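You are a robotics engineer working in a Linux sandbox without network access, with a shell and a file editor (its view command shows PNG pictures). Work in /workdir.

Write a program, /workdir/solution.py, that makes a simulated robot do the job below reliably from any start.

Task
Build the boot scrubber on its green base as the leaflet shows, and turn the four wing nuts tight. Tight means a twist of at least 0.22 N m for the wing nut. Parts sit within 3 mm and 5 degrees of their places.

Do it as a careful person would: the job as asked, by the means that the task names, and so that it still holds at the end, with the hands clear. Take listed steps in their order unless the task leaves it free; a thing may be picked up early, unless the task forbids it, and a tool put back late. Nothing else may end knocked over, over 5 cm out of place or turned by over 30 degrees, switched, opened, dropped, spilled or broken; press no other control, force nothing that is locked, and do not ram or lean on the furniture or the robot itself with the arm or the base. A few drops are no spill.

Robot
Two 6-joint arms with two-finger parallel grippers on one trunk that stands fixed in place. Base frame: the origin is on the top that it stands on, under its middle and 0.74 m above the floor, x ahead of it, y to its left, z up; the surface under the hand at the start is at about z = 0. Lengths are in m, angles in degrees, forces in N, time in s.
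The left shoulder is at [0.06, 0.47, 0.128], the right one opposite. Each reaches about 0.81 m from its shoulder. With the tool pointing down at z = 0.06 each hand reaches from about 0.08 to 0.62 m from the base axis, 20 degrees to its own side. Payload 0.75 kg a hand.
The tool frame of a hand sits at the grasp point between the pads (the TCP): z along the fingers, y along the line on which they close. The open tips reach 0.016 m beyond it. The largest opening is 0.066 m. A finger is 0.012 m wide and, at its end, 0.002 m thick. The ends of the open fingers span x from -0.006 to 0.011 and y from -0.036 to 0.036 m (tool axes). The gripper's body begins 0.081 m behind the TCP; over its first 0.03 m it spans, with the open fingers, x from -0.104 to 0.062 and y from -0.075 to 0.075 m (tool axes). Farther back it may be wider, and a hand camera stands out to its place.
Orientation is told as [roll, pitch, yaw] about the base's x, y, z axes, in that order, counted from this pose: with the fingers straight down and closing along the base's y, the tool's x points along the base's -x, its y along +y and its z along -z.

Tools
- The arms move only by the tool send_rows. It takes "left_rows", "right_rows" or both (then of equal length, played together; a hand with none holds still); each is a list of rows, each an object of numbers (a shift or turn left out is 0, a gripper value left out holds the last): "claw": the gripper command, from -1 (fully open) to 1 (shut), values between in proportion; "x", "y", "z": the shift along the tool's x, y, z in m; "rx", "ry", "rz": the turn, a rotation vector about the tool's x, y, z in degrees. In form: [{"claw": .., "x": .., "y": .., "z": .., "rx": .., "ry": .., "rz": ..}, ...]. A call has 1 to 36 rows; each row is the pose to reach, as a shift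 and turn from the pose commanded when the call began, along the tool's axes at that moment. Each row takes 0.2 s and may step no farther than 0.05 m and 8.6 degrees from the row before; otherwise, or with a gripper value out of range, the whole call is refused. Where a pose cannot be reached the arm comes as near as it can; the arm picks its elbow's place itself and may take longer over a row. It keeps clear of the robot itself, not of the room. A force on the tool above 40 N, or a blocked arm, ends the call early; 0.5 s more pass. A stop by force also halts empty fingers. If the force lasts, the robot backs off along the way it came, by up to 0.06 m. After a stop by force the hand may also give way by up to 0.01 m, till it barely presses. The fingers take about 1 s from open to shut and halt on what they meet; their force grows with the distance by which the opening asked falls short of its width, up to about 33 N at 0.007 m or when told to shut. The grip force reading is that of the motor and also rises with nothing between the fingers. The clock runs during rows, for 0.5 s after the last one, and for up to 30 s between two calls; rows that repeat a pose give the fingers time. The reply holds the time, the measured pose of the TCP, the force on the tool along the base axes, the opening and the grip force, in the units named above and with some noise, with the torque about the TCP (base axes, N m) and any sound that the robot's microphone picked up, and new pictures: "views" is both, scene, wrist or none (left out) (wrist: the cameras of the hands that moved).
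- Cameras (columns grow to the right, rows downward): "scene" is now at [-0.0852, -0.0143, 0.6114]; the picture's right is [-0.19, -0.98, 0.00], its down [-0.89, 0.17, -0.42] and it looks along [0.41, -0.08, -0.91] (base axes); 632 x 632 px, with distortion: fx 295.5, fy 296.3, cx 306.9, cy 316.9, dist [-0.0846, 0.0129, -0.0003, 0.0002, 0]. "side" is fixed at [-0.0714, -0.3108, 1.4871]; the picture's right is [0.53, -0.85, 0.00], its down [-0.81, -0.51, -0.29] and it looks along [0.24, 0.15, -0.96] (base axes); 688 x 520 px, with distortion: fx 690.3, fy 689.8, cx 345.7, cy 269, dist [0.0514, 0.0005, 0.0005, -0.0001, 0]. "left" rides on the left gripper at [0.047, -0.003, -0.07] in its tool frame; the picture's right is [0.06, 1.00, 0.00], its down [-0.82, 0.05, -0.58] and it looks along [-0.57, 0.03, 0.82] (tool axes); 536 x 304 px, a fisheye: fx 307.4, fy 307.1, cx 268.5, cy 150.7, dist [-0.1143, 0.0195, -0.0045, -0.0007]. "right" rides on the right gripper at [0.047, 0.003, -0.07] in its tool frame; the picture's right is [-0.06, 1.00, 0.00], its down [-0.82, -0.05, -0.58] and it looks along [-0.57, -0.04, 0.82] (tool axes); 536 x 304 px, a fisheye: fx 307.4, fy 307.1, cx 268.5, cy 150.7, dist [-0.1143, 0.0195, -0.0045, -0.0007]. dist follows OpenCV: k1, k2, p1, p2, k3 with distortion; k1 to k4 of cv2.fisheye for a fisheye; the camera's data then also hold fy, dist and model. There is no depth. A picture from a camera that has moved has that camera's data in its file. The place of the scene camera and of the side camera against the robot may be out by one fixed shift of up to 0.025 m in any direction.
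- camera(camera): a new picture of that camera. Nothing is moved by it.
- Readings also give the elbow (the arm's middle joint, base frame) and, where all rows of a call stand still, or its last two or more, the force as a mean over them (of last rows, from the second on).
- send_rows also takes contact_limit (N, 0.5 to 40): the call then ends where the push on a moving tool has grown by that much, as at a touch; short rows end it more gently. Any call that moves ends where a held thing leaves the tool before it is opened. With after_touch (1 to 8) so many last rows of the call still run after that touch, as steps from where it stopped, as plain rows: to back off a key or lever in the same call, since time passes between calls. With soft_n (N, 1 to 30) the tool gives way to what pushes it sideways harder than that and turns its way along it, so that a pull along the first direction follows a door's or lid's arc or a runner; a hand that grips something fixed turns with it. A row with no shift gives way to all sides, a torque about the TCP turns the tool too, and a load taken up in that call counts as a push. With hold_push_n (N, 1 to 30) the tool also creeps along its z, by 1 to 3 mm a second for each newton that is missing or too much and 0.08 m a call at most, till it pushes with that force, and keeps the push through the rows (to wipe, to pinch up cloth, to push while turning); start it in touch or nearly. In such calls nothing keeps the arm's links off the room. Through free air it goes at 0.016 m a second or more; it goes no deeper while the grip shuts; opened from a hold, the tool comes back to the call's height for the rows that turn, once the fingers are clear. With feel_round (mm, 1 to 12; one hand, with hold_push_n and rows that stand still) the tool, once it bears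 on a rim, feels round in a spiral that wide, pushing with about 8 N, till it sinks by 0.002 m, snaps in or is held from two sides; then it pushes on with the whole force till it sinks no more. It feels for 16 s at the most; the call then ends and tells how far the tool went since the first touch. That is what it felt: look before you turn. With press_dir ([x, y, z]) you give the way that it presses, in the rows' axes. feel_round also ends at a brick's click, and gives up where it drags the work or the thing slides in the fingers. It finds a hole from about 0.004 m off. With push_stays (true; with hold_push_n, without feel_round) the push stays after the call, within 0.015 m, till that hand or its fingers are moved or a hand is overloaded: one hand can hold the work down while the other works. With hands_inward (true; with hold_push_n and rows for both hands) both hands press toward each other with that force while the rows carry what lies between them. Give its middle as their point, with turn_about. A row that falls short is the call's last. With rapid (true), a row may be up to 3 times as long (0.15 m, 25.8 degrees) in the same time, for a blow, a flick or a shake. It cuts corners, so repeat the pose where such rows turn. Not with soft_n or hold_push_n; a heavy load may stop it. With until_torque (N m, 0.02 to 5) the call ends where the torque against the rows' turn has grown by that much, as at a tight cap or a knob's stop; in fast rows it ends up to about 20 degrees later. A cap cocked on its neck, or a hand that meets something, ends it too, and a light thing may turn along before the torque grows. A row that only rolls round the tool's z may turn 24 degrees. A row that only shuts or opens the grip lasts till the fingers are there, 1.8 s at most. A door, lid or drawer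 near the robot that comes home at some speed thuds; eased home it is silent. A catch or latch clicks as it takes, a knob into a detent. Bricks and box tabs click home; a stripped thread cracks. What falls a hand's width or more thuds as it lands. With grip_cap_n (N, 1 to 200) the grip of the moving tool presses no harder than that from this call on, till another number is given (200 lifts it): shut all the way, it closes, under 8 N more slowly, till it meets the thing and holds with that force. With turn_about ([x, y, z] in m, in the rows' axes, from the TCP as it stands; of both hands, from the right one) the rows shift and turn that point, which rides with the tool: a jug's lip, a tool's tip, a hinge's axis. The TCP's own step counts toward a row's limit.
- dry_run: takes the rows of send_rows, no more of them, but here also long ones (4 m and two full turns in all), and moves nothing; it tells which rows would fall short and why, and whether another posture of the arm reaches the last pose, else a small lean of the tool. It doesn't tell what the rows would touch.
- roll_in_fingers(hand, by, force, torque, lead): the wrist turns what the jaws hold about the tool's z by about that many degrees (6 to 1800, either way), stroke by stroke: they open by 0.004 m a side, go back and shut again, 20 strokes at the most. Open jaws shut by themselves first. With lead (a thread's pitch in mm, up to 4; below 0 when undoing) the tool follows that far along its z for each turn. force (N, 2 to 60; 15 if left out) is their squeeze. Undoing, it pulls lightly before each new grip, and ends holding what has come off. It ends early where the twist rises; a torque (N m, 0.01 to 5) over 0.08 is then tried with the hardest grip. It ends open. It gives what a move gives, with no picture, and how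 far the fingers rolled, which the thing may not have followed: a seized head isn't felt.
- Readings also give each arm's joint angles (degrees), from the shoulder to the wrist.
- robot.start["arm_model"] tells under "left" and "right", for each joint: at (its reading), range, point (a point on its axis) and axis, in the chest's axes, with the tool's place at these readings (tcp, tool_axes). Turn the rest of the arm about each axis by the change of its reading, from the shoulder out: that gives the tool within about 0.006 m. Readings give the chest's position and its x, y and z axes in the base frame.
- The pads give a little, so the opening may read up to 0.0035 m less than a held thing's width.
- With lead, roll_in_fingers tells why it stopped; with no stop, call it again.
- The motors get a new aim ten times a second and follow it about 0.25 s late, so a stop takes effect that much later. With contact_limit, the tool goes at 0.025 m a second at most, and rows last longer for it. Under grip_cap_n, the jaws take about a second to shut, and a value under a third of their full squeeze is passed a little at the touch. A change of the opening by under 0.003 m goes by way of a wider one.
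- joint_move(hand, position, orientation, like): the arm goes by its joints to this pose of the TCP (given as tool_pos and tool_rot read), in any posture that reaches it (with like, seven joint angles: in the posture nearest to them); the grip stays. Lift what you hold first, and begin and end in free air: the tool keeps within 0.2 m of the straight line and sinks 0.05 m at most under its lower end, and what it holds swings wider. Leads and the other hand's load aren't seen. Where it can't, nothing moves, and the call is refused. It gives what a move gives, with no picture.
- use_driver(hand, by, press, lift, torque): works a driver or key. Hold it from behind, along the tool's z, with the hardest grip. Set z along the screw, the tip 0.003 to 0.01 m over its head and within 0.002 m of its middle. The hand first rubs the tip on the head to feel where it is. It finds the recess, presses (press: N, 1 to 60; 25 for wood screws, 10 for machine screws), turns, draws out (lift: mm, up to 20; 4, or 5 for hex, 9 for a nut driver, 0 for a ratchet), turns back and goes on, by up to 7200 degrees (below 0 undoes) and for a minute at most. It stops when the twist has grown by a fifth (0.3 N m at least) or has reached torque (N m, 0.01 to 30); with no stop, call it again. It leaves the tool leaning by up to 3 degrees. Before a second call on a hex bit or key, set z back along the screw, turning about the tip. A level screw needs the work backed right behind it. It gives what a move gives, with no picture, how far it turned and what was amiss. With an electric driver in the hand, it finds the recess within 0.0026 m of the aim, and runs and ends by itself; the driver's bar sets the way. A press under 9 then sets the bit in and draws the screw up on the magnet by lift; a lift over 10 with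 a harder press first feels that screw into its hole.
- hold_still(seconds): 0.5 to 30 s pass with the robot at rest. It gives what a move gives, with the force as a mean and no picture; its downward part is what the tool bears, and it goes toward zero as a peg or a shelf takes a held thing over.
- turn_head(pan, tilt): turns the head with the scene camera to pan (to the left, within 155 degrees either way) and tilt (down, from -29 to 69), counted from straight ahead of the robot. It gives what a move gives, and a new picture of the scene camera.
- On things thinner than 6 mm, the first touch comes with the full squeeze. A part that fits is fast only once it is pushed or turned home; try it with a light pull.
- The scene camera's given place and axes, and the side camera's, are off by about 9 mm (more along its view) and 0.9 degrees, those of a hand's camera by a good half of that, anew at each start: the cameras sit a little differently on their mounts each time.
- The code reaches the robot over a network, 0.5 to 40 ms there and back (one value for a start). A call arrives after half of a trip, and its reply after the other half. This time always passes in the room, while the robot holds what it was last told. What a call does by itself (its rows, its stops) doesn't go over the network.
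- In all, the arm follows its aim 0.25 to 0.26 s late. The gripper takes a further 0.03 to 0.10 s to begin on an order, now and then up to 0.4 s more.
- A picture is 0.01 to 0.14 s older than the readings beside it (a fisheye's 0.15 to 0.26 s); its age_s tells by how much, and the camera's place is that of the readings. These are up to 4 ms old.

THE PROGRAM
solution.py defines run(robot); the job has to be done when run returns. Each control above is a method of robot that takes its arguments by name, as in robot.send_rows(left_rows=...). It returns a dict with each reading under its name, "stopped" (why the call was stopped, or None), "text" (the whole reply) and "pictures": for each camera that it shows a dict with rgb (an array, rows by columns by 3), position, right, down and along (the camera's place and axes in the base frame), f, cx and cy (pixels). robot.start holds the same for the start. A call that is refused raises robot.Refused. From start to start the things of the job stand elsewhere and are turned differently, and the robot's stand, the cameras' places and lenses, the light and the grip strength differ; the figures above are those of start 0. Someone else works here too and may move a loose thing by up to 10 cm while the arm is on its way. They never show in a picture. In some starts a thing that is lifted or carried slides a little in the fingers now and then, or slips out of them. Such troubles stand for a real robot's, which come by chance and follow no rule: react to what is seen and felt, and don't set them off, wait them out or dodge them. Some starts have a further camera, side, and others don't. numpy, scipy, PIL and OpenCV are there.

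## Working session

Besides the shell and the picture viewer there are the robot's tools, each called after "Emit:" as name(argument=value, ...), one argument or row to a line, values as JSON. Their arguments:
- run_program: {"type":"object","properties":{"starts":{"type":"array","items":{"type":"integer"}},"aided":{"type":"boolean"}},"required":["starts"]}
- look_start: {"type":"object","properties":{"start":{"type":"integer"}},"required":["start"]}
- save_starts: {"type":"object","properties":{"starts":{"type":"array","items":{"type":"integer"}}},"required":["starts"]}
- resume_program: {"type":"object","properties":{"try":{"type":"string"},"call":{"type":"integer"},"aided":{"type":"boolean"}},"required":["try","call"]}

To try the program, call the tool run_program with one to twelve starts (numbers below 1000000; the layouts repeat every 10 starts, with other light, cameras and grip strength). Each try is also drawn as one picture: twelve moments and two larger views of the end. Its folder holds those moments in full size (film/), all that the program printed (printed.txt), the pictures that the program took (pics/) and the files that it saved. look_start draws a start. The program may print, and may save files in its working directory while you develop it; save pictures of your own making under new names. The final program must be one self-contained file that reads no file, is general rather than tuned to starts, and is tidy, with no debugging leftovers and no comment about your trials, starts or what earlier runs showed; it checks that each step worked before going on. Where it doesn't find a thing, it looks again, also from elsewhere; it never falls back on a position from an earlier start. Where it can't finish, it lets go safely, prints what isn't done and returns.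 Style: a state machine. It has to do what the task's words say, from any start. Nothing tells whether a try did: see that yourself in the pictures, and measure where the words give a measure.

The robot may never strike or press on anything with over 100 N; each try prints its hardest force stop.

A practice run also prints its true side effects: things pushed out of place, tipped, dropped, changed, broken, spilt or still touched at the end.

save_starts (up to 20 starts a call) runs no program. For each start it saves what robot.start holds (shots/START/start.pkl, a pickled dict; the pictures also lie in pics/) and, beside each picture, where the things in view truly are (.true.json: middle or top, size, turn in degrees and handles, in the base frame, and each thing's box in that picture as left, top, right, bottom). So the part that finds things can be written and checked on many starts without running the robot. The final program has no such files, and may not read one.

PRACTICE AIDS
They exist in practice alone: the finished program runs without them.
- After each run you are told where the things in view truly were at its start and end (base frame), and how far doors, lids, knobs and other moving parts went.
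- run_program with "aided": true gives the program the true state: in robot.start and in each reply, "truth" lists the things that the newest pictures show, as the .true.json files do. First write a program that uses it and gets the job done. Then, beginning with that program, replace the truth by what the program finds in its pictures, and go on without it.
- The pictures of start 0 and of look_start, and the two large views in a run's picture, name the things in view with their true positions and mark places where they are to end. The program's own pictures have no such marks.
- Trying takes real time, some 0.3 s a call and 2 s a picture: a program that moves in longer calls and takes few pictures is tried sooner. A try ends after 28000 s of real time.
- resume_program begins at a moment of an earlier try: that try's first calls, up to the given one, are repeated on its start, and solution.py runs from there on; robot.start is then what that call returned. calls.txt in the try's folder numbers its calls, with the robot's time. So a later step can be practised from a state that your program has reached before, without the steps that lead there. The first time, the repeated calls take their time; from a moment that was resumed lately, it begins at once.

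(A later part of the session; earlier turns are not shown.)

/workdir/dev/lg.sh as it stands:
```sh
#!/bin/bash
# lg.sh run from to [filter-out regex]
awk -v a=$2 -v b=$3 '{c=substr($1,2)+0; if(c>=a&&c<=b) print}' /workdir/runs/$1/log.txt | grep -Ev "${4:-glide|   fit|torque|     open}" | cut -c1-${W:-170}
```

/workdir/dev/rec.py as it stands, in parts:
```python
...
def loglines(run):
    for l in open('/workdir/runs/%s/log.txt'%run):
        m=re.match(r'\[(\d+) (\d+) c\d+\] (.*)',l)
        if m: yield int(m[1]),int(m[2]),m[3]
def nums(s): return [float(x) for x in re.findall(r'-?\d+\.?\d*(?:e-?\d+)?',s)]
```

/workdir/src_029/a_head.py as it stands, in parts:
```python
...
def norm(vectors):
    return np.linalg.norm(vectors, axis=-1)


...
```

```bash
cd /workdir; cat src/k_plan.py
```

```text
# ---------------------------------------------------------------- choosing the next move

FIRST_TWIST, LAST_TWIST = -140 * DEG, 150 * DEG


class Move:
    """One arm takes a part with a grip to a target pose: a seat on the base, or a spot on the table."""

    def __init__(self, arm, part, grip, target, seat=None, clearing=None, pull=None):
        """`clearing` is a part that this one lies in the way of. With a `pull` it is only drawn that way."""
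        self.arm, self.part, self.grip, self.target, self.seat = arm, part, grip, target, seat
        self.clearing, self.pull, self.engaged = clearing, pull, False


class Planner:
    def __init__(self, cell):
        self.cell, self.bench = cell, cell.bench
        self.failed_grips = []

    def hand_room(self, arm, crowd, tools, opening):
        """The least room that the hand has at the poses; below zero if one is out of reach."""
        palms = np.array([backed_off(tool, 0.1)[:3, 3] for tool in tools]) - SHOULDERS[arm.side]
        if not all(map(arm.reaches, tools)) or ((norm(palms[:, :2]) < 0.175) & (palms[:, 2] < 0.03)).any():
            return -1.0
        return min(crowd.clearance(arm.bodies(joints_for(arm.side, tool), opening)[3:], 8 * MM) for tool in tools)

    def can_take(self, arm, crowd, frame, grip):
        tool = frame @ grip.tool
        if any(norm(gap(tool, failed) * (1, 1, 1, 0.1, 0.1, 0.1)) < 0.012 for failed in self.failed_grips):
            return False
        return self.hand_room(arm, crowd, [tool, backed_off(tool)], grip.opening) > 2.5 * MM

    def hover_height(self, kind, target):
        """How far over its seat a part is brought before it is lowered."""
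        return max(kind.peg, 0.05) + 0.014 + FEET - target[2, 3]

    def seatings(self, arm, part, grip, crowd):
        """Where the arm can best set a part held with the grip: (cost, seat, target), or None."""
        kind, found = part.kind, []
        strays = Crowd([other for other in self.bench.strays() if other is not part])
        for seat, spin in itertools.product(self.bench.free_seats(kind), kind.turns):
            target = self.bench.seat_frame(kind, seat) @ spin
            tools = [raised(target @ grip.tool, height) for height in (0, self.hover_height(kind, target))]
            if kind is NUT:
                tools = needed = [arm.leaned(tool) for tool in tools]
            else:
                needed = [tools[0]] + [rocked(raised(tools[1], 0.005), sign * 3 * DEG) for sign in SIGNS]
            if all(map(arm.reaches, needed)):
                joints = joints_for(arm.side, tools[1])
                stretch = max(0, 45 * DEG - joints[2]) / (10 * DEG)
                twist = joints[5] - arm.offsets[5] - (FIRST_TWIST if kind is NUT else 0)
                found.append((stretch + abs(twist) / (90 * DEG), seat, target, tools))
        for cost, seat, target, tools in sorted(found, key=lambda entry: entry[0]):
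            room = self.hand_room(arm, crowd, tools, grip.width + 4 * MM)
            way = [Body(kind.solids, raised(target, height)) for height in np.arange(0, 0.11, 0.02)]
            if room > (3 * MM if kind is SPACER else 0) and strays.clearance(way, 2 * MM) > MM:
                return cost, seat, target
        return None

    def widest_release(self, arm, grip):
        """How far the fingers can open where they are, and on their way up."""
        crowd, tools = Crowd(self.cell.obstacles(arm)), [arm.tool, raised(arm.tool, 0.03)]
        openings = grip.width + np.array([14, 9, 4]) * MM
        return next((opening for opening in openings
                     if crowd.clearance([body for tool in tools for body in finger_bodies(tool, opening)]) > 1.5 * MM),
                    openings[-1])

    def direct_grips(self, kind):
        return [grip for grip in kind.grips if grip.tilt <= (0 if kind is NUT else 17 * DEG)]

    def direct(self, parts, arms):
        """The best move that takes one of the parts straight to a seat, or None."""
        best = (np.inf, None)
        for part, arm in itertools.product(parts, arms):
            crowd = Crowd(self.cell.obstacles(arm, part))
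            for grip in self.direct_grips(part.kind) if part.upright else ():
                tool = part.frame @ grip.tool
                if grip.cost >= best[0] or not arm.reaches(tool):
                    continue
                cost = grip.cost + abs(joints_for(arm.side, tool)[5]) / (150 * DEG)
                if cost < best[0] and self.can_take(arm, crowd, part.frame, grip):
                    seating = self.seatings(arm, part, grip, crowd)
                    if seating and cost + seating[0] < best[0]:
                        best = cost + seating[0], Move(arm, part, grip, seating[2], seating[1])
        return best[1]

    def spot_for(self, arm, part, grip, onward=True, away_from=None):
        """A pose on the table where the arm can put the part, and from where it can go on to a seat."""
        crowds = {each: Crowd(self.cell.obstacles(each, part)) for each in self.cell.arms}
        things = Crowd(self.bench.bodies(part) + ROOM + [each.bodies()[0] for each in self.cell.arms])
        takers = [(each, hold) for each in self.cell.arms for hold in self.direct_grips(part.kind)[:12]
                  if onward and self.seatings(each, part, hold, crowds[each])]
        spots, room = self.bench.free_spots()
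        stretch = [norm(spots - SHOULDERS[each.side]) for each in {arm, *(each for each, _ in takers[:1])}]
        cost = np.maximum(np.max(stretch, 0), 0.42) + 0.2 * norm(spots - part.frame[:3, 3]) - np.minimum(room, 0.08)
        if away_from is not None:
            cost += norm(spots - away_from.frame[:3, 3]) < 0.2
        lean, tool = grip.lean, grip.lean @ grip.tool
        for spot in spots[np.argsort(cost)[:250 if grip in part.kind.rescues else 70]]:
            frames = [flat_pose(*spot, yaw) for yaw in np.arange(0, 360, 22.5) * DEG]
            frames = [frame for frame in frames if arm.reaches(frame @ tool, 5 * DEG)]
            for frame in sorted(frames, key=lambda frame: abs(joints_for(arm.side, frame @ tool)[3:] * (1, 0, 1)).sum()):
                if (things.clearance([Body(part.solids, frame), Body(part.solids, frame @ lean)], 0.02) >= 0.018
                        and self.can_take(arm, crowds[arm], frame @ lean, grip)
                        and (not onward or any(each.reaches(frame @ hold.tool, 9 * DEG)
                                               and self.can_take(each, crowds[each], frame, hold)
                                               for each, hold in takers))):
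                    return frame @ lean
        return None

    def relay(self, parts, arms, clearing=None):
        """A move that brings one of the parts to a better place on the table, or None."""
        takes = [(grip.cost + abs(joints_for(arm.side, part.frame @ grip.tool)[5]) / (150 * DEG), arm, part, grip)
                 for part, arm in itertools.product(parts, arms) for grip in part.grips
                 if arm.reaches(part.frame @ grip.tool)]
        crowds = {(arm, part): Crowd(self.cell.obstacles(arm, part)) for part in parts for arm in arms}
        possible = (take[1:] for take in sorted(takes, key=lambda take: take[0])
                    if self.can_take(take[1], crowds[take[1:3]], take[2].frame, take[3]))
        for arm, part, grip in itertools.islice(possible, 4):
            target = self.spot_for(arm, part, grip, clearing is None, clearing)
            if target is None and (part.astray or not part.upright):
                target = self.spot_for(arm, part, grip, False)
            if target is not None:
                return Move(arm, part, grip, target, clearing=clearing)
        return None

    def clear_way(self, parts, arms):
        """A move that takes away a loose part which keeps the hands from one of the parts, or None."""
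        for part, other in itertools.product(parts, self.bench.parts):
            if other is not part and other.seat is None and Crowd([other]).clearance([part], 0.06) < 0.06:
                crowds = {arm: Crowd([body for body in self.cell.obstacles(arm, part) if body is not other])
                          for arm in arms}
                if any(arm.reaches(part.frame @ grip.tool) and self.can_take(arm, crowds[arm], part.frame, grip)
                       for arm in arms for grip in part.grips):
                    move = self.relay([other], self.cell.arms, part)
                    if move:
                        return move
        return None

    def drag(self, parts, arms):
        """A move that draws one end of a part, which lies too far away to be gripped, toward a shoulder."""
        for length, part, arm in itertools.product((0.09, 0.06, 0.035), parts, arms):
            if not part.upright or norm(part.frame[:2, 3] - SHOULDERS[arm.side][:2]) < 0.55:
                continue
            crowd, things = Crowd(self.cell.obstacles(arm, part)), Crowd(self.bench.bodies(part) + ROOM)
            for grip in sorted(part.kind.draws, key=lambda grip: grip.tilt):
                tool = part.frame @ grip.tool
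                pull = -unit(tool[:3, 2] * (1, 1, 0)) * length
                end = np.sign(grip.tool[0, 3]) * abs(part.kind.holes).max()
                pivot = pose(carry(part.frame, -0.6 * end * X))
                swing = np.cross(part.frame[:3, 0], pull)[2] / (1.6 * end)
                frames = [pivot @ flat_pose(0, 0, 0, swing * done) @ inverse(pivot) @ part.frame for done in (0.5, 1)]
                if (self.hand_room(arm, crowd, [raised(tool, 0.04), tool, pose(pull) @ tool], 0) > MM
                        and things.clearance([Body(part.solids, frame) for frame in frames], 0.01) > 5 * MM):
                    return Move(arm, part, grip, frames[1], pull=pull)
        return None

    def best_move(self, parts, arms, clearing=None):
        """Parts on or close to the base go first: what is built there would soon be in the hand's way."""
        if clearing is not None:
            return self.relay(parts, arms, clearing)
        close = [part for part in parts if Crowd([self.bench.base]).clearance([part], 0.05) < 0.05]
        ways = [(way, close) for way in (self.direct, self.relay) if len(close) < len(parts)]
        ways += [(way, parts) for way in (self.direct, self.relay, self.clear_way, self.drag)]
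        return next(filter(None, (way(some, arms) for way, some in ways)), None)
```

```bash
cd /workdir/dev; W=200 ./lg.sh 029_start87 1130 1420 "glide|   fit|torque|     open|agree" | head -170
```

```text
[1130 2707 c176] == choose
[1130 2707 c176] == search
[1138 2726 c177] == choose
[1138 2726 c177] == search
[1140 2730 c177] == choose
[1140 2730 c177] == search
[1176 2831 c179] == choose
[1176 2831 c179] == search
[1176 2831 c179] SETBACK search Setback('no wing nut is found that can be taken') 
[1176 2831 c179] == recover
[1176 2831 c179] == choose
[1176 2831 c179] == review
[1179 2847 c180]   track_base True [318.01 100.95   2.75] 0.75
[1179 2847 c180] == choose
[1180 2849 c182]   track_base True [318.01 100.95   2.75] 0.75
[1182 2854 c182] stock win(503,-48)
[1182 2854 c182] == inspect right wing nut seat None tilt 16 at [503. -48.   0.] 171 to [140.   0.]
[1184 2867 c183]   go_and_see r True
[1185 2867 c187]   pinpoint True [502.3 -46.4  -0.2] 142.3
[1185 2867 c187] == choose
[1185 2867 c187] == inspect left wing nut seat None tilt 26 at [502. -46.  -0.] 142 to [420. 325.]
[1189 2897 c187]   go_and_see l True
[1190 2897 c190]   pinpoint True [502.9 -46.7  -0. ] 141.4
[1190 2897 c190] == grasp left wing nut seat None tilt 26 at [503. -47.  -0.] 141 to [420. 325.]
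[1193 2903 c190]   still_there True
[1198 2913 c190] == lay_down
[1203 2929 c190] == choose
[1203 2929 c191] == inspect left wing nut seat 2 tilt 0 at [420. 325.   0.] 158 to [387. -10.]
[1205 2934 c191]   go_and_see l True
[1206 2934 c194]   pinpoint True [421.8 324.1  -0.2] 158.1
[1206 2934 c194] == grasp left wing nut seat 2 tilt 0 at [422. 324.  -0.] 158 to [387. -10.]
[1208 2940 c194]   still_there True
[1213 2950 c194] == bring
[1217 2968 c194]   go_and_see r True
[1217 2968 c194] == align
[1219 2968 c195]   held 0.50 True from target [-0.5 -1.2 30.7 -5.4 -4.4 -0. ] in hand [ 0.9  0.1 -0.6 -0.  -1.   0.8]
[1223 2971 c196]   held 0.56 True from target [ 0.4  0.5 20.8 -5.7 -3.5  0. ] in hand [ 1.1  0.2 -0.1  0.  -0.4  0.8]
[1223 2971 c196] == insert
[1230 2980 c197]   held 0.50 True from target [ 0.   0.5  6.7 -5.7 -3.1  0. ] in hand [ 1.2  0.1  0.5 -0.   0.9  0.8]
[1230 2980 c197]   on_pegs True
[1230 2980 c197] == start_nut
[1237 3010 c197] == align
[1239 3010 c198]   held 0.57 True from target [ 1.8  0.3 28.3 -6.4 -4.8 -0. ] in hand [ 1.4  0.2  0.5 -0.   0.6  1.6]
[1243 3014 c199]   held 0.55 True from target [-1.2 -0.8 25.6 -6.6 -4.7  0. ] in hand [ 0.7  0.2 -1.3 -0.1  0.6  1.1]
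[1243 3014 c199] == insert
[1248 3021 c200]   held 0.59 True from target [-0.2  0.2  8.2 -4.9 -3.5  0. ] in hand [ 0.9  0.3 -1.1 -0.2  0.4  0.6]
[1248 3021 c200]   on_pegs True
[1248 3021 c200] == start_nut
[1255 3051 c200] == align
[1257 3051 c201]   held 0.54 True from target [ 0.8  2.6 28.1 -6.  -4.2 -0. ] in hand [ 0.9  0.2 -1.5 -0.   0.3  0.9]
[1261 3055 c202]   held 0.55 True from target [ 0.5 -0.5 22.2 -6.8 -4.3 -0. ] in hand [ 0.9  0.2 -1.2 -0.   0.7  1.1]
[1261 3055 c202] == insert
[1266 3061 c202]   held 0.53 True from target [-0.1 -0.5  8.3 -8.2 -3.9  0. ] in hand [ 0.3  0.2 -0.5 -0.2  3.8  0.3]
[1266 3061 c202]   on_pegs True
[1266 3061 c202] == start_nut
[1271 3076 c203] SETBACK start_nut ValueError('cannot convert float NaN to integer') Traceback (most recent call last):
[1271 3076 c203] == recover
[1272 3079 c203] == lay_down
[1278 3098 c203] == choose
[1278 3098 c203] == review
[1283 3122 c204]   track_base True [318.02 101.04   2.75] 0.79
[1283 3122 c204] == choose
[1284 3125 c206]   track_base True [318.02 101.04   2.75] 0.79
[1286 3130 c206] stock win(140,100)
[1286 3130 c206] == inspect left wing nut seat 2 tilt 0 at [140. 100.   0.] 112 to [388. -10.]
[1289 3143 c207]   go_and_see l True
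[1290 3143 c210]   pinpoint True [140.5  99.4  -0.1] 113.3
[1290 3143 c210] == grasp left wing nut seat 2 tilt 0 at [140.  99.  -0.] 113 to [388. -10.]
[1292 3150 c211]   still_there True
[1297 3161 c211] == bring
[1301 3182 c211]   go_and_see r True
[1301 3182 c211] == align
[1303 3182 c212]   held 0.56 True from target [-0.5  0.3 30.6 -5.1 -4.5  0. ] in hand [ 1.2  0.2 -0.8 -0.2 -1.  -1.4]
[1307 3186 c214]   held 0.64 True from target [ -0.1  -3.5  23.6 -13.2  -3.8   0. ] in hand [-2.8  0.3 -2.3  0.   6.9 -1.8]
[1307 3186 c214] == insert
[1307 3186 c214] SETBACK insert Setback('a pose is out of reach') 
[1307 3186 c214] == recover
[1308 3189 c214] == lay_down
[1315 3211 c214] == choose
[1315 3211 c214] == review
[1318 3226 c216]   track_base True [318.01 100.96   2.75] 0.77
[1318 3226 c216] == choose
[1321 3238 c218]   track_base True [318.01 100.96   2.75] 0.77
[1323 3243 c218] stock win(139,99)
[1323 3243 c218] == inspect left wing nut seat 2 tilt 0 at [139. 100.   0.] 0 to [388. -10.]
[1325 3255 c219]   go_and_see l True
[1326 3255 c222]   pinpoint True [141.  100.8  -0.2] 114.9
[1326 3255 c222] == grasp left wing nut seat 2 tilt 0 at [141. 101.  -0.] 115 to [388. -10.]
[1329 3262 c223]   still_there True
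[1335 3273 c223] == bring
[1339 3294 c223]   go_and_see r True
[1339 3294 c223] == align
[1341 3294 c224]   held 0.57 True from target [-0.3 -0.  30.5 -5.1 -4.4  0. ] in hand [ 2.3  0.2 -2.2 -0.2 -1.6 -1.2]
[1345 3298 c226]   held 0.64 True from target [  0.2  -1.7  20.5 -12.6  -3.    0. ] in hand [-1.8  0.2 -3.9 -0.   6.4 -1.5]
[1345 3298 c226] == insert
[1345 3298 c226] SETBACK insert Setback('a pose is out of reach') 
[1345 3298 c226] == recover
[1346 3302 c226] == lay_down
[1353 3322 c226] == choose
[1353 3322 c226] == review
[1357 3339 c228]   track_base True [318.1  100.99   2.75] 0.74
[1357 3339 c228] == choose
[1360 3351 c229]   track_base True [318.1  100.99   2.75] 0.74
[1362 3355 c230] stock win(139,99)
[1362 3355 c230] == inspect right wing nut seat 2 tilt 0 at [139. 100.   0.] 85 to [388. -10.]
[1364 3371 c230]   go_and_see r True
[1365 3371 c234]   pinpoint True [139.7 103.2  -0.3] 114.3
[1365 3371 c234] == grasp right wing nut seat 2 tilt 0 at [140. 103.  -0.] 114 to [388. -10.]
[1367 3378 c234]   still_there True
[1372 3388 c234] == bring
[1376 3407 c235]   go_and_see l True
[1376 3407 c235] == align
[1378 3407 c236]   held 0.54 True from target [ 0.6  0.8 30.7  3.3 -2.5  0. ] in hand [ 0.9 -0.1 -0.4 -0.  -0.4 -1.1]
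[1382 3411 c237]   held 0.64 True from target [-0.1  0.2 22.8  2.2 -1.4 -0. ] in hand [ 1.6 -0.1 -1.2 -0.   0.  -0.9]
[1382 3411 c237] == insert
[1390 3422 c237]   held 0.72 True from target [ 0.5  0.8  8.3  1.2 -1.2  0. ] in hand [ 2.4 -0.  -1.7 -0.  -0.5 -2.2]
[1390 3422 c237]   on_pegs True
[1390 3422 c237] == start_nut
[1394 3435 c237] == run_down
```

```bash
cd /workdir/dev; grep -n SETBACK ../runs/029_start8[128]/log.txt ../runs/029_start9*/log.txt | cut -c1-200; cat ../src/e_parts.py | head -50
```

```text
../runs/029_start81/log.txt:479:[326 666 c77] SETBACK align Setback('the scraper bar has slid too far in the fingers') 
../runs/029_start82/log.txt:1310:[984 2302 c150] SETBACK run_down Setback('the fingers did not close on the wing nut') 
../runs/029_start82/log.txt:1366:[1031 2437 c154] SETBACK run_down Setback('the fingers did not close on the wing nut') 
../runs/029_start82/log.txt:1418:[1071 2545 c158] SETBACK run_down Setback('the fingers did not close on the wing nut') 
../runs/029_start88/log.txt:451:[331 773 c58] SETBACK lower Setback('the scraper bar stuck on its way down') 
../runs/029_start88/log.txt:1678:[1262 2827 c175] SETBACK run_down Setback('the fingers did not close on the wing nut') 
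../runs/029_start90/log.txt:196:[170 375 c24] SETBACK align Setback('the red sole brush is not seen in the fingers') 
../runs/029_start91/log.txt:849:[619 1384 c101] SETBACK grasp Setback('the fingers did not get down') 
# ---------------------------------------------------------------- the kit and the hands (mm)

SIGNS = (-1, 1)
STUDS = [(68 * a, 112 * b) for a in SIGNS for b in SIGNS]
STUD_TOP, PIN_TOP, RACK_TOP, FEET = 121, 20, 14, 3 * MM
BASE = ([box((-94.7, 94.7), (-134.6, 134.6), (0, 6), GREEN)]
        + [lathe(x, y, [(10.4, 6), (10.4, 22)], GREEN) for x, y in STUDS]
        + [lathe(x, y, [(3.75, 22), (3.75, STUD_TOP - 0.8), (3, STUD_TOP)], STEEL) for x, y in STUDS]
        + [lathe(68 * a, y, [(2.5, 6), (2.5, PIN_TOP - 2), (1, PIN_TOP)], STEEL, 12)
           for a in SIGNS for y in (-69, -23, 23, 69)])


def sole_brush(colour):
    return [box((-85, 85), (-14, 14), (0, 16), WOOD), box((-46, 46), (-11, 11), (16, 45), colour, False),
            *(mouth(68 * a, 0, 16, 3.3) for a in SIGNS)]


SCRAPER_BAR = [box((-128, 128), (-13, 13), (0, 4), STEEL), box((-91, 91), (10, 13), (4, 31.9), BLADE),
               box((-91, 91), (10, 13), (31.9, 32), RIDGE), *(mouth(112 * a, 0, 4, 4.4, RIDGE) for a in SIGNS)]
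SIDE_BRUSH = [box((-85, 85), (-17, 17), (0, 40), WOOD), box((-50, 50), (17, 46), (4, 36), YELLOW, False),
              *(mouth(68 * a, 0, 40, 4.4) for a in SIGNS)]
COVER_STRIP = [box((-85, 85), (-14, 14), (0, 8), GREEN), *(mouth(68 * a, 0, 8, 4.4) for a in SIGNS)]
RACK = [box((38 * a, 52 * a), (-22, 22), (0, RACK_TOP - 3), CLUTTER, False) for a in SIGNS]
SPACER_TUBE = [lathe(0, 0, [(10.9, 0), (10.9, 35)], BLACK, 24), *(mouth(0, 0, z, 4.5) for z in (0, 35))]
WING = np.array([(8, 2), (15, 5.5), (19.5, 14), (19.3, 17), (17.3, 19), (13.5, 17.7), (8, 11.5)])
WING_NUT = [lathe(0, 0, [(8.8, 0.2), (8.5, 11.9)], STEEL), mouth(0, 0, 12, 8.5, RIDGE), mouth(0, 0, 12.1, 4.4),
            mouth(0, 0, 0.15, 8.7, RIDGE), mouth(0, 0, 0.05, 4.4),
            *(plate(WING * (a, 1), (-1.8, 1.8), BLADE) for a in SIGNS),
            *(plate(np.r_[WING[i:i + 2], WING[i:i + 2] + (0, 0.15)] * (a, 1), (-1.8, 1.8), RIDGE)
              for a in SIGNS for i in (4, 5))]
SPUN_NUT = [lathe(0, 0, [(14, 0), (20, 12), (20, 19)], CLUTTER, 12, False)]
LEAFLET = [plate([(0, 0), (157, 260), (165, 255), (10, 0)], (-217, 217), PAPER)]
PALM = [box((-20, 20), (-75, 75), (-110, -81), CLUTTER, False), box((-38, 32), (-30, 30), (-225, -95), CLUTTER, False),
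        box((-104, -38), (-22, 22), (-140, -98), CLUTTER, False), box((20, 62), (-12, 12), (-92, -72), CLUTTER, False)]
ARM_FOOT = [lathe(0, 0, [(108, -128), (108, -120), (72, -50)], CLUTTER, 8, False),
            box((-200, -60), (-50, 50), (-128, -60), CLUTTER, False)]
ARM_LINKS = ([box((-32, 32), (-58, 58), (-55, 18), CLUTTER, False)],
             [box((-24, 24), (-42, 42), (-15, 318), CLUTTER, False), box((-24, 80), (-52, 52), (255, 322), CLUTTER, False)],
             [box((-20, 205), (-48, 48), (-22, 24), CLUTTER, False)],
             [box((-100, 18), (-36, 36), (-22, 24), CLUTTER, False)])
POLE = [plate([(-27, 0), (27, 0), (-90, 450), (-170, 450)], (-27, 27), CLUTTER, False), lathe(0, 0, [(50, 0), (50, 30)], CLUTTER, 8, False)]


def finger(side, sections, material):
    """The finger on the given side of a shut hand, from (z, x span, y span) sections."""
    return Solid(np.array([(x, side * y, z) for z, xs, ys in sections for x in xs for y in ys]) * MM,
                 material, material != CLUTTER)


FINGER_TIP = [(16, (-1.4, 8.6), (0, 1.6)), (-25, (-16.3, 16.7), (4.1, 19.5))]
```

```bash
cd /workdir/dev; W=200 ./lg.sh 029_start82 940 1110 "   fit|agree" | head -230
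```

```text
[940 2198 c149]      glide r z 146.8 err [ 0.1 -0.4  2.6  0.4 -0.   0.1] F [2.2, 8.6, 0.2] o 16.3 
[941 2200 c149]      glide r z 146.8 err [ 0.9  1.   2.1  0.5 -0.2  0.1] F [1.6, 3.7, 2.6] o 16.3 
[942 2201 c149]      glide r z 146.8 err [ 0.7 -0.2 -2.9 -0.2 -0.2 -0.1] F [1.2, 5.5, 2.2] o 16.3 
[943 2203 c149]      glide r z 139.3 err [-0.8  1.2  1.7  0.1 -0.1 -0.1] F [1.3, 3.6, 3.3] o 16.3 
[945 2203 c150]   held 0.69 True from target [-2.3  0.5  7.3  0.7  0.4  0. ] in hand [ 0.5  0.1  3.6 -0.  -0.8 -2.4]
[945 2203 c150]   on_pegs True
[945 2203 c150] == start_nut
[948 2214 c150]      glide r z 145.0 err [-0.   0.1 -5.9 -0.6  0.1 -0.2] F [-1.6, -5.8, -5.4] o 16.3 
[949 2216 c150]      glide r z 139.0 err [0.1 0.  0.1 0.1 0.1 0. ] F [5.0, 14.0, 0.5] o 16.3 
[949 2216 c150] == run_down
[950 2217 c150]      open r 54.0 -> 54.3
[951 2219 c150]      glide r z 155.2 err [-0.4 -0.7  0.6 -0.4 -0.1 -0.3] F [1.8, 3.8, -0.6] o 54.3 
[953 2224 c150]      glide r z 139.5 err [-0.8 -0.2 -0.9 -0.4 -0.  -0. ] F [-0.3, -3.0, 0.5] o 54.3 
[954 2225 c150]      open r 0.0 -> 16.3
[955 2231 c150]     torque 0.09 J6 88.7 z 8.6 o 16.3 F [4.0, 15.3, 0.5]
[956 2232 c150]      open r 54.0 -> 54.3
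[957 2234 c150]      glide r z 154.9 err [ 0.4 -0.2  2.3  0.2 -0.2 -0. ] F [3.8, 11.2, 2.3] o 54.3 
[959 2239 c150]      glide r z 138.9 err [ 0.   0.5  1.1  0.2 -0.  -0.1] F [-2.2, -6.6, 0.0] o 54.3 
[960 2240 c150]      open r 0.0 -> 16.3
[961 2248 c150]     torque 0.1 J6 88.4 z 9.0 o 15.9 F [3.5, 13.5, 2.7]
[962 2250 c150]      open r 54.0 -> 53.8
[963 2251 c150]      glide r z 154.3 err [-1.   0.7  5.3  0.6  0.1  0.1] F [3.7, 11.2, 1.8] o 53.8 
[965 2256 c150]      glide r z 138.3 err [-0.3 -0.8 -0.3 -0.2  0.1 -0.1] F [-3.2, -10.1, -3.2] o 53.8 
[966 2257 c150]      open r 0.0 -> 15.9
[967 2266 c150]     torque 0.11 J6 88.9 z 7.4 o 15.4 F [-4.1, -7.7, -0.6]
[968 2268 c150]      open r 54.0 -> 54.3
[969 2269 c150]      glide r z 153.6 err [-1.  -0.3 -0.4 -0.2  0.   0.2] F [2.6, 8.3, 1.2] o 54.3 
[971 2274 c150]      glide r z 137.7 err [ 0.7 -1.   0.3  0.2 -0.2 -0. ] F [0.6, 1.6, 2.3] o 54.3 
[972 2275 c150]      open r 0.0 -> 15.4
[973 2283 c150]     torque 0.06 J6 88.6 z 2.1 o 15.4 F [-4.1, -7.0, -5.1]
[974 2284 c150]      open r 54.0 -> 54.3
[975 2286 c150]      glide r z 153.0 err [ 0.5 -1.3  1.9  0.  -0.  -0. ] F [4.0, 8.5, 1.7] o 54.3 
[977 2291 c150]      glide r z 137.0 err [-0.4 -0.3 -3.3 -0.4  0.2 -0.1] F [1.8, 3.0, 2.0] o 54.3 
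[978 2293 c150]      glide r z 137.0 err [-0.6  0.3  2.   0.2 -0.   0.2] F [1.5, 5.7, 0.7] o 54.3 
[979 2294 c150]      open r 0.0 -> 0.0
[980 2296 c150]      open r 54.0 -> 54.3
[981 2297 c150]      glide r z 153.0 err [-0.9 -0.3 -0.6 -0.4  0.1  0.3] F [-0.1, 0.0, -3.6] o 54.3 
[983 2301 c150]      glide r z 137.2 err [-0.1  0.2 -1.1 -0.1  0.1  0.1] F [-4.6, -9.8, -3.0] o 54.3 
[984 2302 c150]      open r 0.0 -> 35.7
[984 2302 c150] SETBACK run_down Setback('the fingers did not close on the wing nut') 
[984 2302 c150] == recover
[985 2304 c150]      open r 54.0 -> 53.6
[986 2304 c150]      open r 61.6 -> 61.6
[987 2307 c150]      glide r z 156.4 err [ 0.4  0.1  2.2  0.2 -0.2 -0. ] F [4.7, 11.2, 2.7] o 61.6 
[988 2309 c150]      glide r z 178.5 err [-0.1 -1.  -1.1 -0.2  0.1 -0.1] F [-2.7, -8.9, -2.9] o 61.6 
[988 2309 c150] == choose
[988 2309 c150] == review
[994 2337 c152]   track_base True [306.75 -49.47   1.84] -0.3
[994 2337 c152] == look_at_seat
[996 2352 c153]   go_and_see r True
[997 2352 c153] == return_to_nut
[999 2361 c154] == run_down
[1000 2362 c154]      open r 54.0 -> 53.6
[1001 2363 c154]      glide r z 152.8 err [ 0.8 -1.   1.3 -0.1  0.   0.2] F [-3.4, -10.1, -3.6] o 53.6 
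[1003 2368 c154]      glide r z 136.7 err [-0.9  0.   1.   0.2  0.2  0.1] F [-1.0, -6.2, -0.6] o 53.6 
[1004 2370 c154]      open r 0.0 -> 16.3
[1005 2378 c154]     torque 0.06 J6 89.3 z 7.5 o 16.3 F [4.9, 15.3, 0.7]
[1006 2379 c154]      open r 54.0 -> 54.3
[1007 2381 c154]      glide r z 152.0 err [-1.  -0.7  3.1  0.2  0.   0.1] F [-1.5, -1.9, -3.1] o 54.3 
[1009 2386 c154]      glide r z 136.1 err [-0.2 -0.3  0.3  0.1  0.  -0. ] F [-3.3, -9.6, -2.8] o 54.3 
[1010 2387 c154]      open r 0.0 -> 16.3
[1011 2396 c154]     torque 0.08 J6 88.8 z 5.6 o 16.3 F [-0.9, 0.7, 4.0]
[1012 2397 c154]      open r 54.0 -> 54.3
[1013 2399 c154]      glide r z 151.4 err [-2.  -1.3  0.5 -0.2  0.2  0.2] F [0.9, 2.2, -1.3] o 54.3 
[1015 2403 c154]      glide r z 135.4 err [-0.6  0.3  0.2  0.1  0.   0.1] F [-3.2, -8.7, -2.0] o 54.3 
[1016 2405 c154]      open r 0.0 -> 16.3
[1017 2412 c154]     torque 0.09 J6 89.2 z 4.9 o 16.1 F [-3.1, -8.8, -0.4]
[1018 2413 c154]      open r 54.0 -> 54.1
[1019 2414 c154]      glide r z 150.8 err [-1.1  0.7  1.4  0.3 -0.   0. ] F [3.1, 11.2, 2.5] o 54.1 
[1021 2419 c154]      glide r z 134.8 err [-0.3 -0.2 -4.5 -0.4  0.2 -0.3] F [-2.7, -6.6, -0.7] o 54.1 
[1022 2421 c154]      glide r z 134.8 err [ 0.3  0.7  9.4  0.6 -0.3 -0.3] F [-2.0, -5.5, -2.8] o 54.1 
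[1023 2424 c154]      glide r z 134.8 err [-0.2 -0.2  7.2  0.7 -0.2 -0.2] F [1.6, 5.9, 0.7] o 54.1 
[1024 2425 c154]      open r 0.0 -> 0.0
[1025 2427 c154]      open r 54.0 -> 54.1
[1026 2428 c154]      glide r z 150.8 err [ 0.1 -0.6  3.1  0.3 -0.2  0.2] F [-0.8, -1.9, -2.1] o 54.1 
[1028 2432 c154]      glide r z 134.9 err [-0.7 -0.9 -3.  -0.6  0.2  0.3] F [-2.0, -3.7, 0.1] o 54.1 
[1029 2434 c154]      glide r z 134.9 err [ 0.1  0.9  3.2  0.5 -0.2  0.3] F [3.4, 12.5, 2.1] o 54.1 
[1030 2435 c154]      glide r z 134.9 err [-0.6  0.2 -2.5  0.   0.2  0.3] F [0.3, 0.9, 1.6] o 54.1 
[1031 2437 c154]      open r 0.0 -> 35.4
[1031 2437 c154] SETBACK run_down Setback('the fingers did not close on the wing nut') 
[1031 2437 c154] == recover
[1032 2438 c154]      open r 54.0 -> 54.5
[1033 2440 c154]      glide r z 152.0 err [ 0.4  0.2 -1.  -0.4  0.1 -0. ] F [-2.8, -9.1, -2.0] o 54.5 
[1034 2443 c154]      glide r z 171.1 err [ 0.4  0.2  1.7  0.1 -0.  -0.1] F [4.6, 11.1, 3.8] o 54.5 
[1034 2443 c154] == choose
[1034 2443 c154] == review
[1038 2459 c156]   track_base True [306.72 -49.46   1.84] -0.29
[1038 2459 c156] == look_at_seat
[1040 2474 c157]   go_and_see r True
[1041 2474 c157] == return_to_nut
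[1044 2483 c158] == run_down
[1045 2484 c158]      open r 54.0 -> 54.1
[1046 2486 c158]      glide r z 150.5 err [-0.3 -0.9 -2.5 -0.4  0.1  0.1] F [-2.8, -9.4, -3.2] o 54.1 
[1048 2491 c158]      glide r z 134.5 err [ 0.4  0.1  0.6  0.1 -0.1 -0.1] F [-2.5, -6.2, -1.8] o 54.1 
[1049 2492 c158]      open r 0.0 -> 16.3
[1050 2502 c158]     torque 0.09 J6 89.2 z 4.4 o 16.3 F [-3.7, -8.8, -0.4]
[1051 2504 c158]      open r 54.0 -> 54.3
[1052 2505 c158]      glide r z 149.9 err [ 0.1 -0.1  2.3  0.4 -0.3 -0.1] F [4.4, 10.9, 2.5] o 54.3 
[1054 2510 c158]      glide r z 133.9 err [-1.2 -1.8 -1.8 -0.5  0.1 -0.2] F [-2.6, -6.9, -0.6] o 54.3 
[1055 2512 c158]      glide r z 133.9 err [-0.3  0.4  0.4 -0.  -0.  -0. ] F [-3.8, -11.1, -2.4] o 54.3 
[1056 2513 c158]      open r 0.0 -> 16.3
[1057 2521 c158]     torque 0.08 J6 89.1 z 3.6 o 16.3 F [1.8, 5.6, -2.8]
[1058 2523 c158]      open r 54.0 -> 54.3
[1059 2524 c158]      glide r z 149.2 err [ 1.1  1.7  5.9  1.  -0.4 -0. ] F [4.2, 11.0, 2.8] o 54.3 
[1061 2529 c158]      glide r z 133.3 err [-1.1  0.5 -0.3  0.   0.2  0.3] F [-3.5, -9.7, -3.0] o 54.3 
[1062 2531 c158]      glide r z 133.3 err [-0.3 -1.3 -2.7 -0.5  0.1 -0. ] F [1.3, 0.8, -1.8] o 54.3 
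[1063 2532 c158]      glide r z 133.3 err [ 0.6  0.5  5.4  0.7 -0.3 -0. ] F [-1.4, -3.1, -2.3] o 54.3 
[1064 2534 c158]      open r 0.0 -> 0.0
[1065 2535 c158]      open r 54.0 -> 54.1
[1066 2536 c158]      glide r z 149.3 err [ 0.8 -0.4  0.7  0.2 -0.2 -0.1] F [1.6, 5.5, 0.4] o 54.1 
[1068 2540 c158]      glide r z 133.4 err [ 0.7 -0.5 -5.3 -0.2 -0.1  0.2] F [-0.1, -2.6, -1.3] o 54.1 
[1069 2542 c158]      glide r z 133.4 err [ 0.8 -0.7 -4.4 -0.4 -0.  -0.2] F [-2.1, -8.4, -2.6] o 54.1 
[1070 2544 c158]      glide r z 133.4 err [-0.7 -0.8 -2.6 -0.3  0.4 -0. ] F [-0.8, -2.9, -3.0] o 54.1 
[1071 2545 c158]      open r 0.0 -> 35.4
[1071 2545 c158] SETBACK run_down Setback('the fingers did not close on the wing nut') 
[1071 2545 c158] == recover
[1072 2546 c158]      open r 54.0 -> 53.6
[1073 2547 c158]      open r 61.6 -> 61.4
[1074 2549 c158]      glide r z 153.5 err [-0.2 -0.3  0.7  0.3 -0.1  0. ] F [-3.3, -9.4, -2.5] o 61.4 
[1075 2552 c158]      glide r z 174.3 err [-1.2 -0.8  2.3  0.2  0.2  0.1] F [0.6, 3.2, -0.6] o 61.4 
[1075 2552 c158] == choose
[1075 2552 c158] == review
[1081 2567 c160]   track_base True [306.67 -49.38   1.84] -0.29
[1081 2567 c160] == look_at_seat
[1084 2583 c160]   go_and_see r True
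[1085 2583 c161] == return_to_nut
[1088 2592 c161] == run_down
[1089 2593 c161]      open r 54.0 -> 54.1
[1090 2595 c161]      glide r z 149.2 err [-1.3  0.3 -1.8 -0.   0.2  0.2] F [-1.0, -4.3, -1.0] o 54.1 
[1092 2600 c161]      glide r z 133.2 err [-0.4  1.8  2.3  0.7 -0.   0.1] F [1.0, 0.7, 2.4] o 54.1 
[1093 2602 c161]      glide r z 133.2 err [-0.3 -2.5 -4.5 -0.9  0.1  0.1] F [-3.8, -9.3, -2.4] o 54.1 
[1094 2604 c161]      glide r z 133.2 err [ 0.1  2.3  3.9  0.6 -0.2  0.1] F [0.6, 0.3, 0.5] o 54.1 
[1095 2605 c161]      open r 0.0 -> 16.1
[1096 2613 c161]     torque 0.09 J6 89.0 z 7.0 o 15.4 F [1.5, 3.2, 0.1]
[1097 2614 c161]      open r 54.0 -> 54.3
[1098 2616 c161]      glide r z 148.6 err [-1.9  0.6  1.7 -0.   0.2 -0. ] F [-0.1, 0.8, -3.1] o 54.3 
[1100 2621 c161]      glide r z 132.6 err [ 0.1  2.   2.5  0.6 -0.1 -0.1] F [-0.7, 0.5, 2.0] o 54.3 
[1101 2622 c161]      glide r z 132.6 err [ 0.  -0.2  1.5 -0.1 -0.1  0.1] F [1.9, 5.3, -0.4] o 54.3 
[1102 2624 c161]      open r 0.0 -> 15.4
[1103 2629 c162]     torque 0.09 J6 88.9 z 6.1 o 15.4 F [-1.2, 1.7, -0.3]
[1104 2631 c162]      open r 54.0 -> 54.3
[1105 2632 c162]      glide r z 148.3 err [-0.3 -0.2  0.7 -0.   0.2  0.2] F [-0.2, 2.5, -0.7] o 54.3 
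[1107 2637 c162]      glide r z 132.3 err [ 1.  -0.5 -1.  -0.1 -0.1 -0.2] F [-2.6, -9.2, -2.1] o 54.3 
[1108 2638 c162]      glide r z 132.3 err [ 0.   0.3 -1.6 -0.1  0.3 -0.1] F [-4.0, -11.3, -3.3] o 54.3 
[1109 2640 c162]      open r 0.0 -> 15.4
[1110 2642 c162] !! send_rows stopped in row 5 (right hand): the torque grew by the amount asked; the commanded pose is  {} []
[1110 2642 c162]     torque -0.15 J6 -64.2 z 0.8 o 15.4 F [-0.6, -2.1, 0.5]
[1110 2642 c162] == tighten
```

```bash
cd /workdir/dev; cat > t69.py <<'E'
from rec import *
R=[]
for d in sorted(glob.glob('/workdir/runs/02[289]_start*')):
    run=os.path.basename(d); st=None; G=[]
    for c,t,s in loglines(run):
        if s.startswith('== '): st=s.split()[1]; G=[]
        if st!='run_down': continue
        if 'glide' in s: G.append((nums(s.split(' z ')[1])[0],nums(s.split('err')[1])[:6]))
        if 'open' in s and ' 54.0' in s: G=[]
        if 'open' in s and ' 0.0 ->' in s and len(G)>1:
            R.append((run,c,nums(s)[-1],G[1][1],G[-1][1],len(G)-1))
print(len(R))
w=np.array([r[2] for r in R]); f=np.array([r[3] for r in R]); l=np.array([r[4] for r in R]); n=np.array([r[5] for r in R])
print('settles',np.bincount(n))
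def q(a): return np.percentile(a,[0,0.5,5,50,95,99.5,100]).round(1)
print('first z',q(f[:,2]),'xy',q(norm(f[:,:2]))); print('last z',q(l[:,2]),'xy',q(norm(l[:,:2])))
for lo,hi in ((-10,-3),(-3,-1),(-1,1),(1,2),(2,3),(3,4),(4,6),(6,12)):
    m=(l[:,2]>=lo)&(l[:,2]<hi); print(lo,hi,m.sum(),(w[m]<5).sum())
for r in R:
    if not 13<r[2]<21.5: print(r)
E
python3 t69.py
```

```text
987
settles [  0 832  97  58]
first z [-6.3 -4.5 -1.2  0.2  2.1  4.   5. ] xy [0.  0.  0.2 0.6 1.4 2.1 8. ]
last z [-4.5 -2.6 -1.3  0.2  1.7  3.9  7.2] xy [0.  0.  0.1 0.6 1.1 1.5 8. ]
-10 -3 2 0
-3 -1 66 2
-1 1 758 0
1 2 127 1
2 3 25 2
3 4 4 0
4 6 4 2
6 12 1 1
('022_start52', 988, 0.0, [7.4, -3.0, 4.8, -0.1, -0.2, -0.8], [7.4, -3.0, 4.8, -0.1, -0.2, -0.8], 1)
('028_start72', 1027, 0.0, [0.2, 0.9, -2.7, 0.0, 0.0, -0.0], [0.6, 0.1, 2.4, 0.1, -0.2, -0.0], 2)
('028_start72', 1033, 35.0, [-1.7, -0.1, -1.2, -0.1, 0.2, 0.3], [0.1, -0.4, -0.7, -0.1, 0.2, 0.2], 2)
('028_start77', 1266, 2.9, [0.3, 0.2, -1.2, 0.1, 0.0, 0.1], [0.3, 0.2, -1.2, 0.1, 0.0, 0.1], 1)
('028_start77', 1273, 37.1, [-1.5, -1.0, 0.2, -0.2, 0.1, 0.2], [0.9, 0.5, 2.0, -0.0, -0.3, -0.0], 3)
('028_start77', 1312, 2.9, [0.7, 0.4, -1.7, 0.1, -0.1, -0.2], [0.7, 0.4, -1.7, 0.1, -0.1, -0.2], 1)
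('028_start77', 1319, 36.5, [-1.0, -0.5, 1.9, -0.2, -0.0, 0.2], [0.1, 0.2, 2.5, 0.0, 0.1, 0.3], 3)
('029_start82', 979, 0.0, [-0.4, -0.3, -3.3, -0.4, 0.2, -0.1], [-0.6, 0.3, 2.0, 0.2, -0.0, 0.2], 2)
('029_start82', 984, 35.7, [-0.1, 0.2, -1.1, -0.1, 0.1, 0.1], [-0.1, 0.2, -1.1, -0.1, 0.1, 0.1], 1)
('029_start82', 1024, 0.0, [-0.3, -0.2, -4.5, -0.4, 0.2, -0.3], [-0.2, -0.2, 7.2, 0.7, -0.2, -0.2], 3)
('029_start82', 1031, 35.4, [-0.7, -0.9, -3.0, -0.6, 0.2, 0.3], [-0.6, 0.2, -2.5, 0.0, 0.2, 0.3], 3)
('029_start82', 1064, 0.0, [-1.1, 0.5, -0.3, 0.0, 0.2, 0.3], [0.6, 0.5, 5.4, 0.7, -0.3, -0.0], 3)
('029_start82', 1071, 35.4, [0.7, -0.5, -5.3, -0.2, -0.1, 0.2], [-0.7, -0.8, -2.6, -0.3, 0.4, -0.0], 3)
('029_start88', 1257, 0.0, [0.3, 0.9, 3.3, 0.3, -0.3, -0.2], [0.3, -0.6, 1.8, 0.1, -0.2, 0.3], 3)
('029_start88', 1262, 37.3, [0.4, -0.5, -0.4, 0.2, -0.1, -0.2], [0.4, -0.5, -0.4, 0.2, -0.1, -0.2], 1)
```

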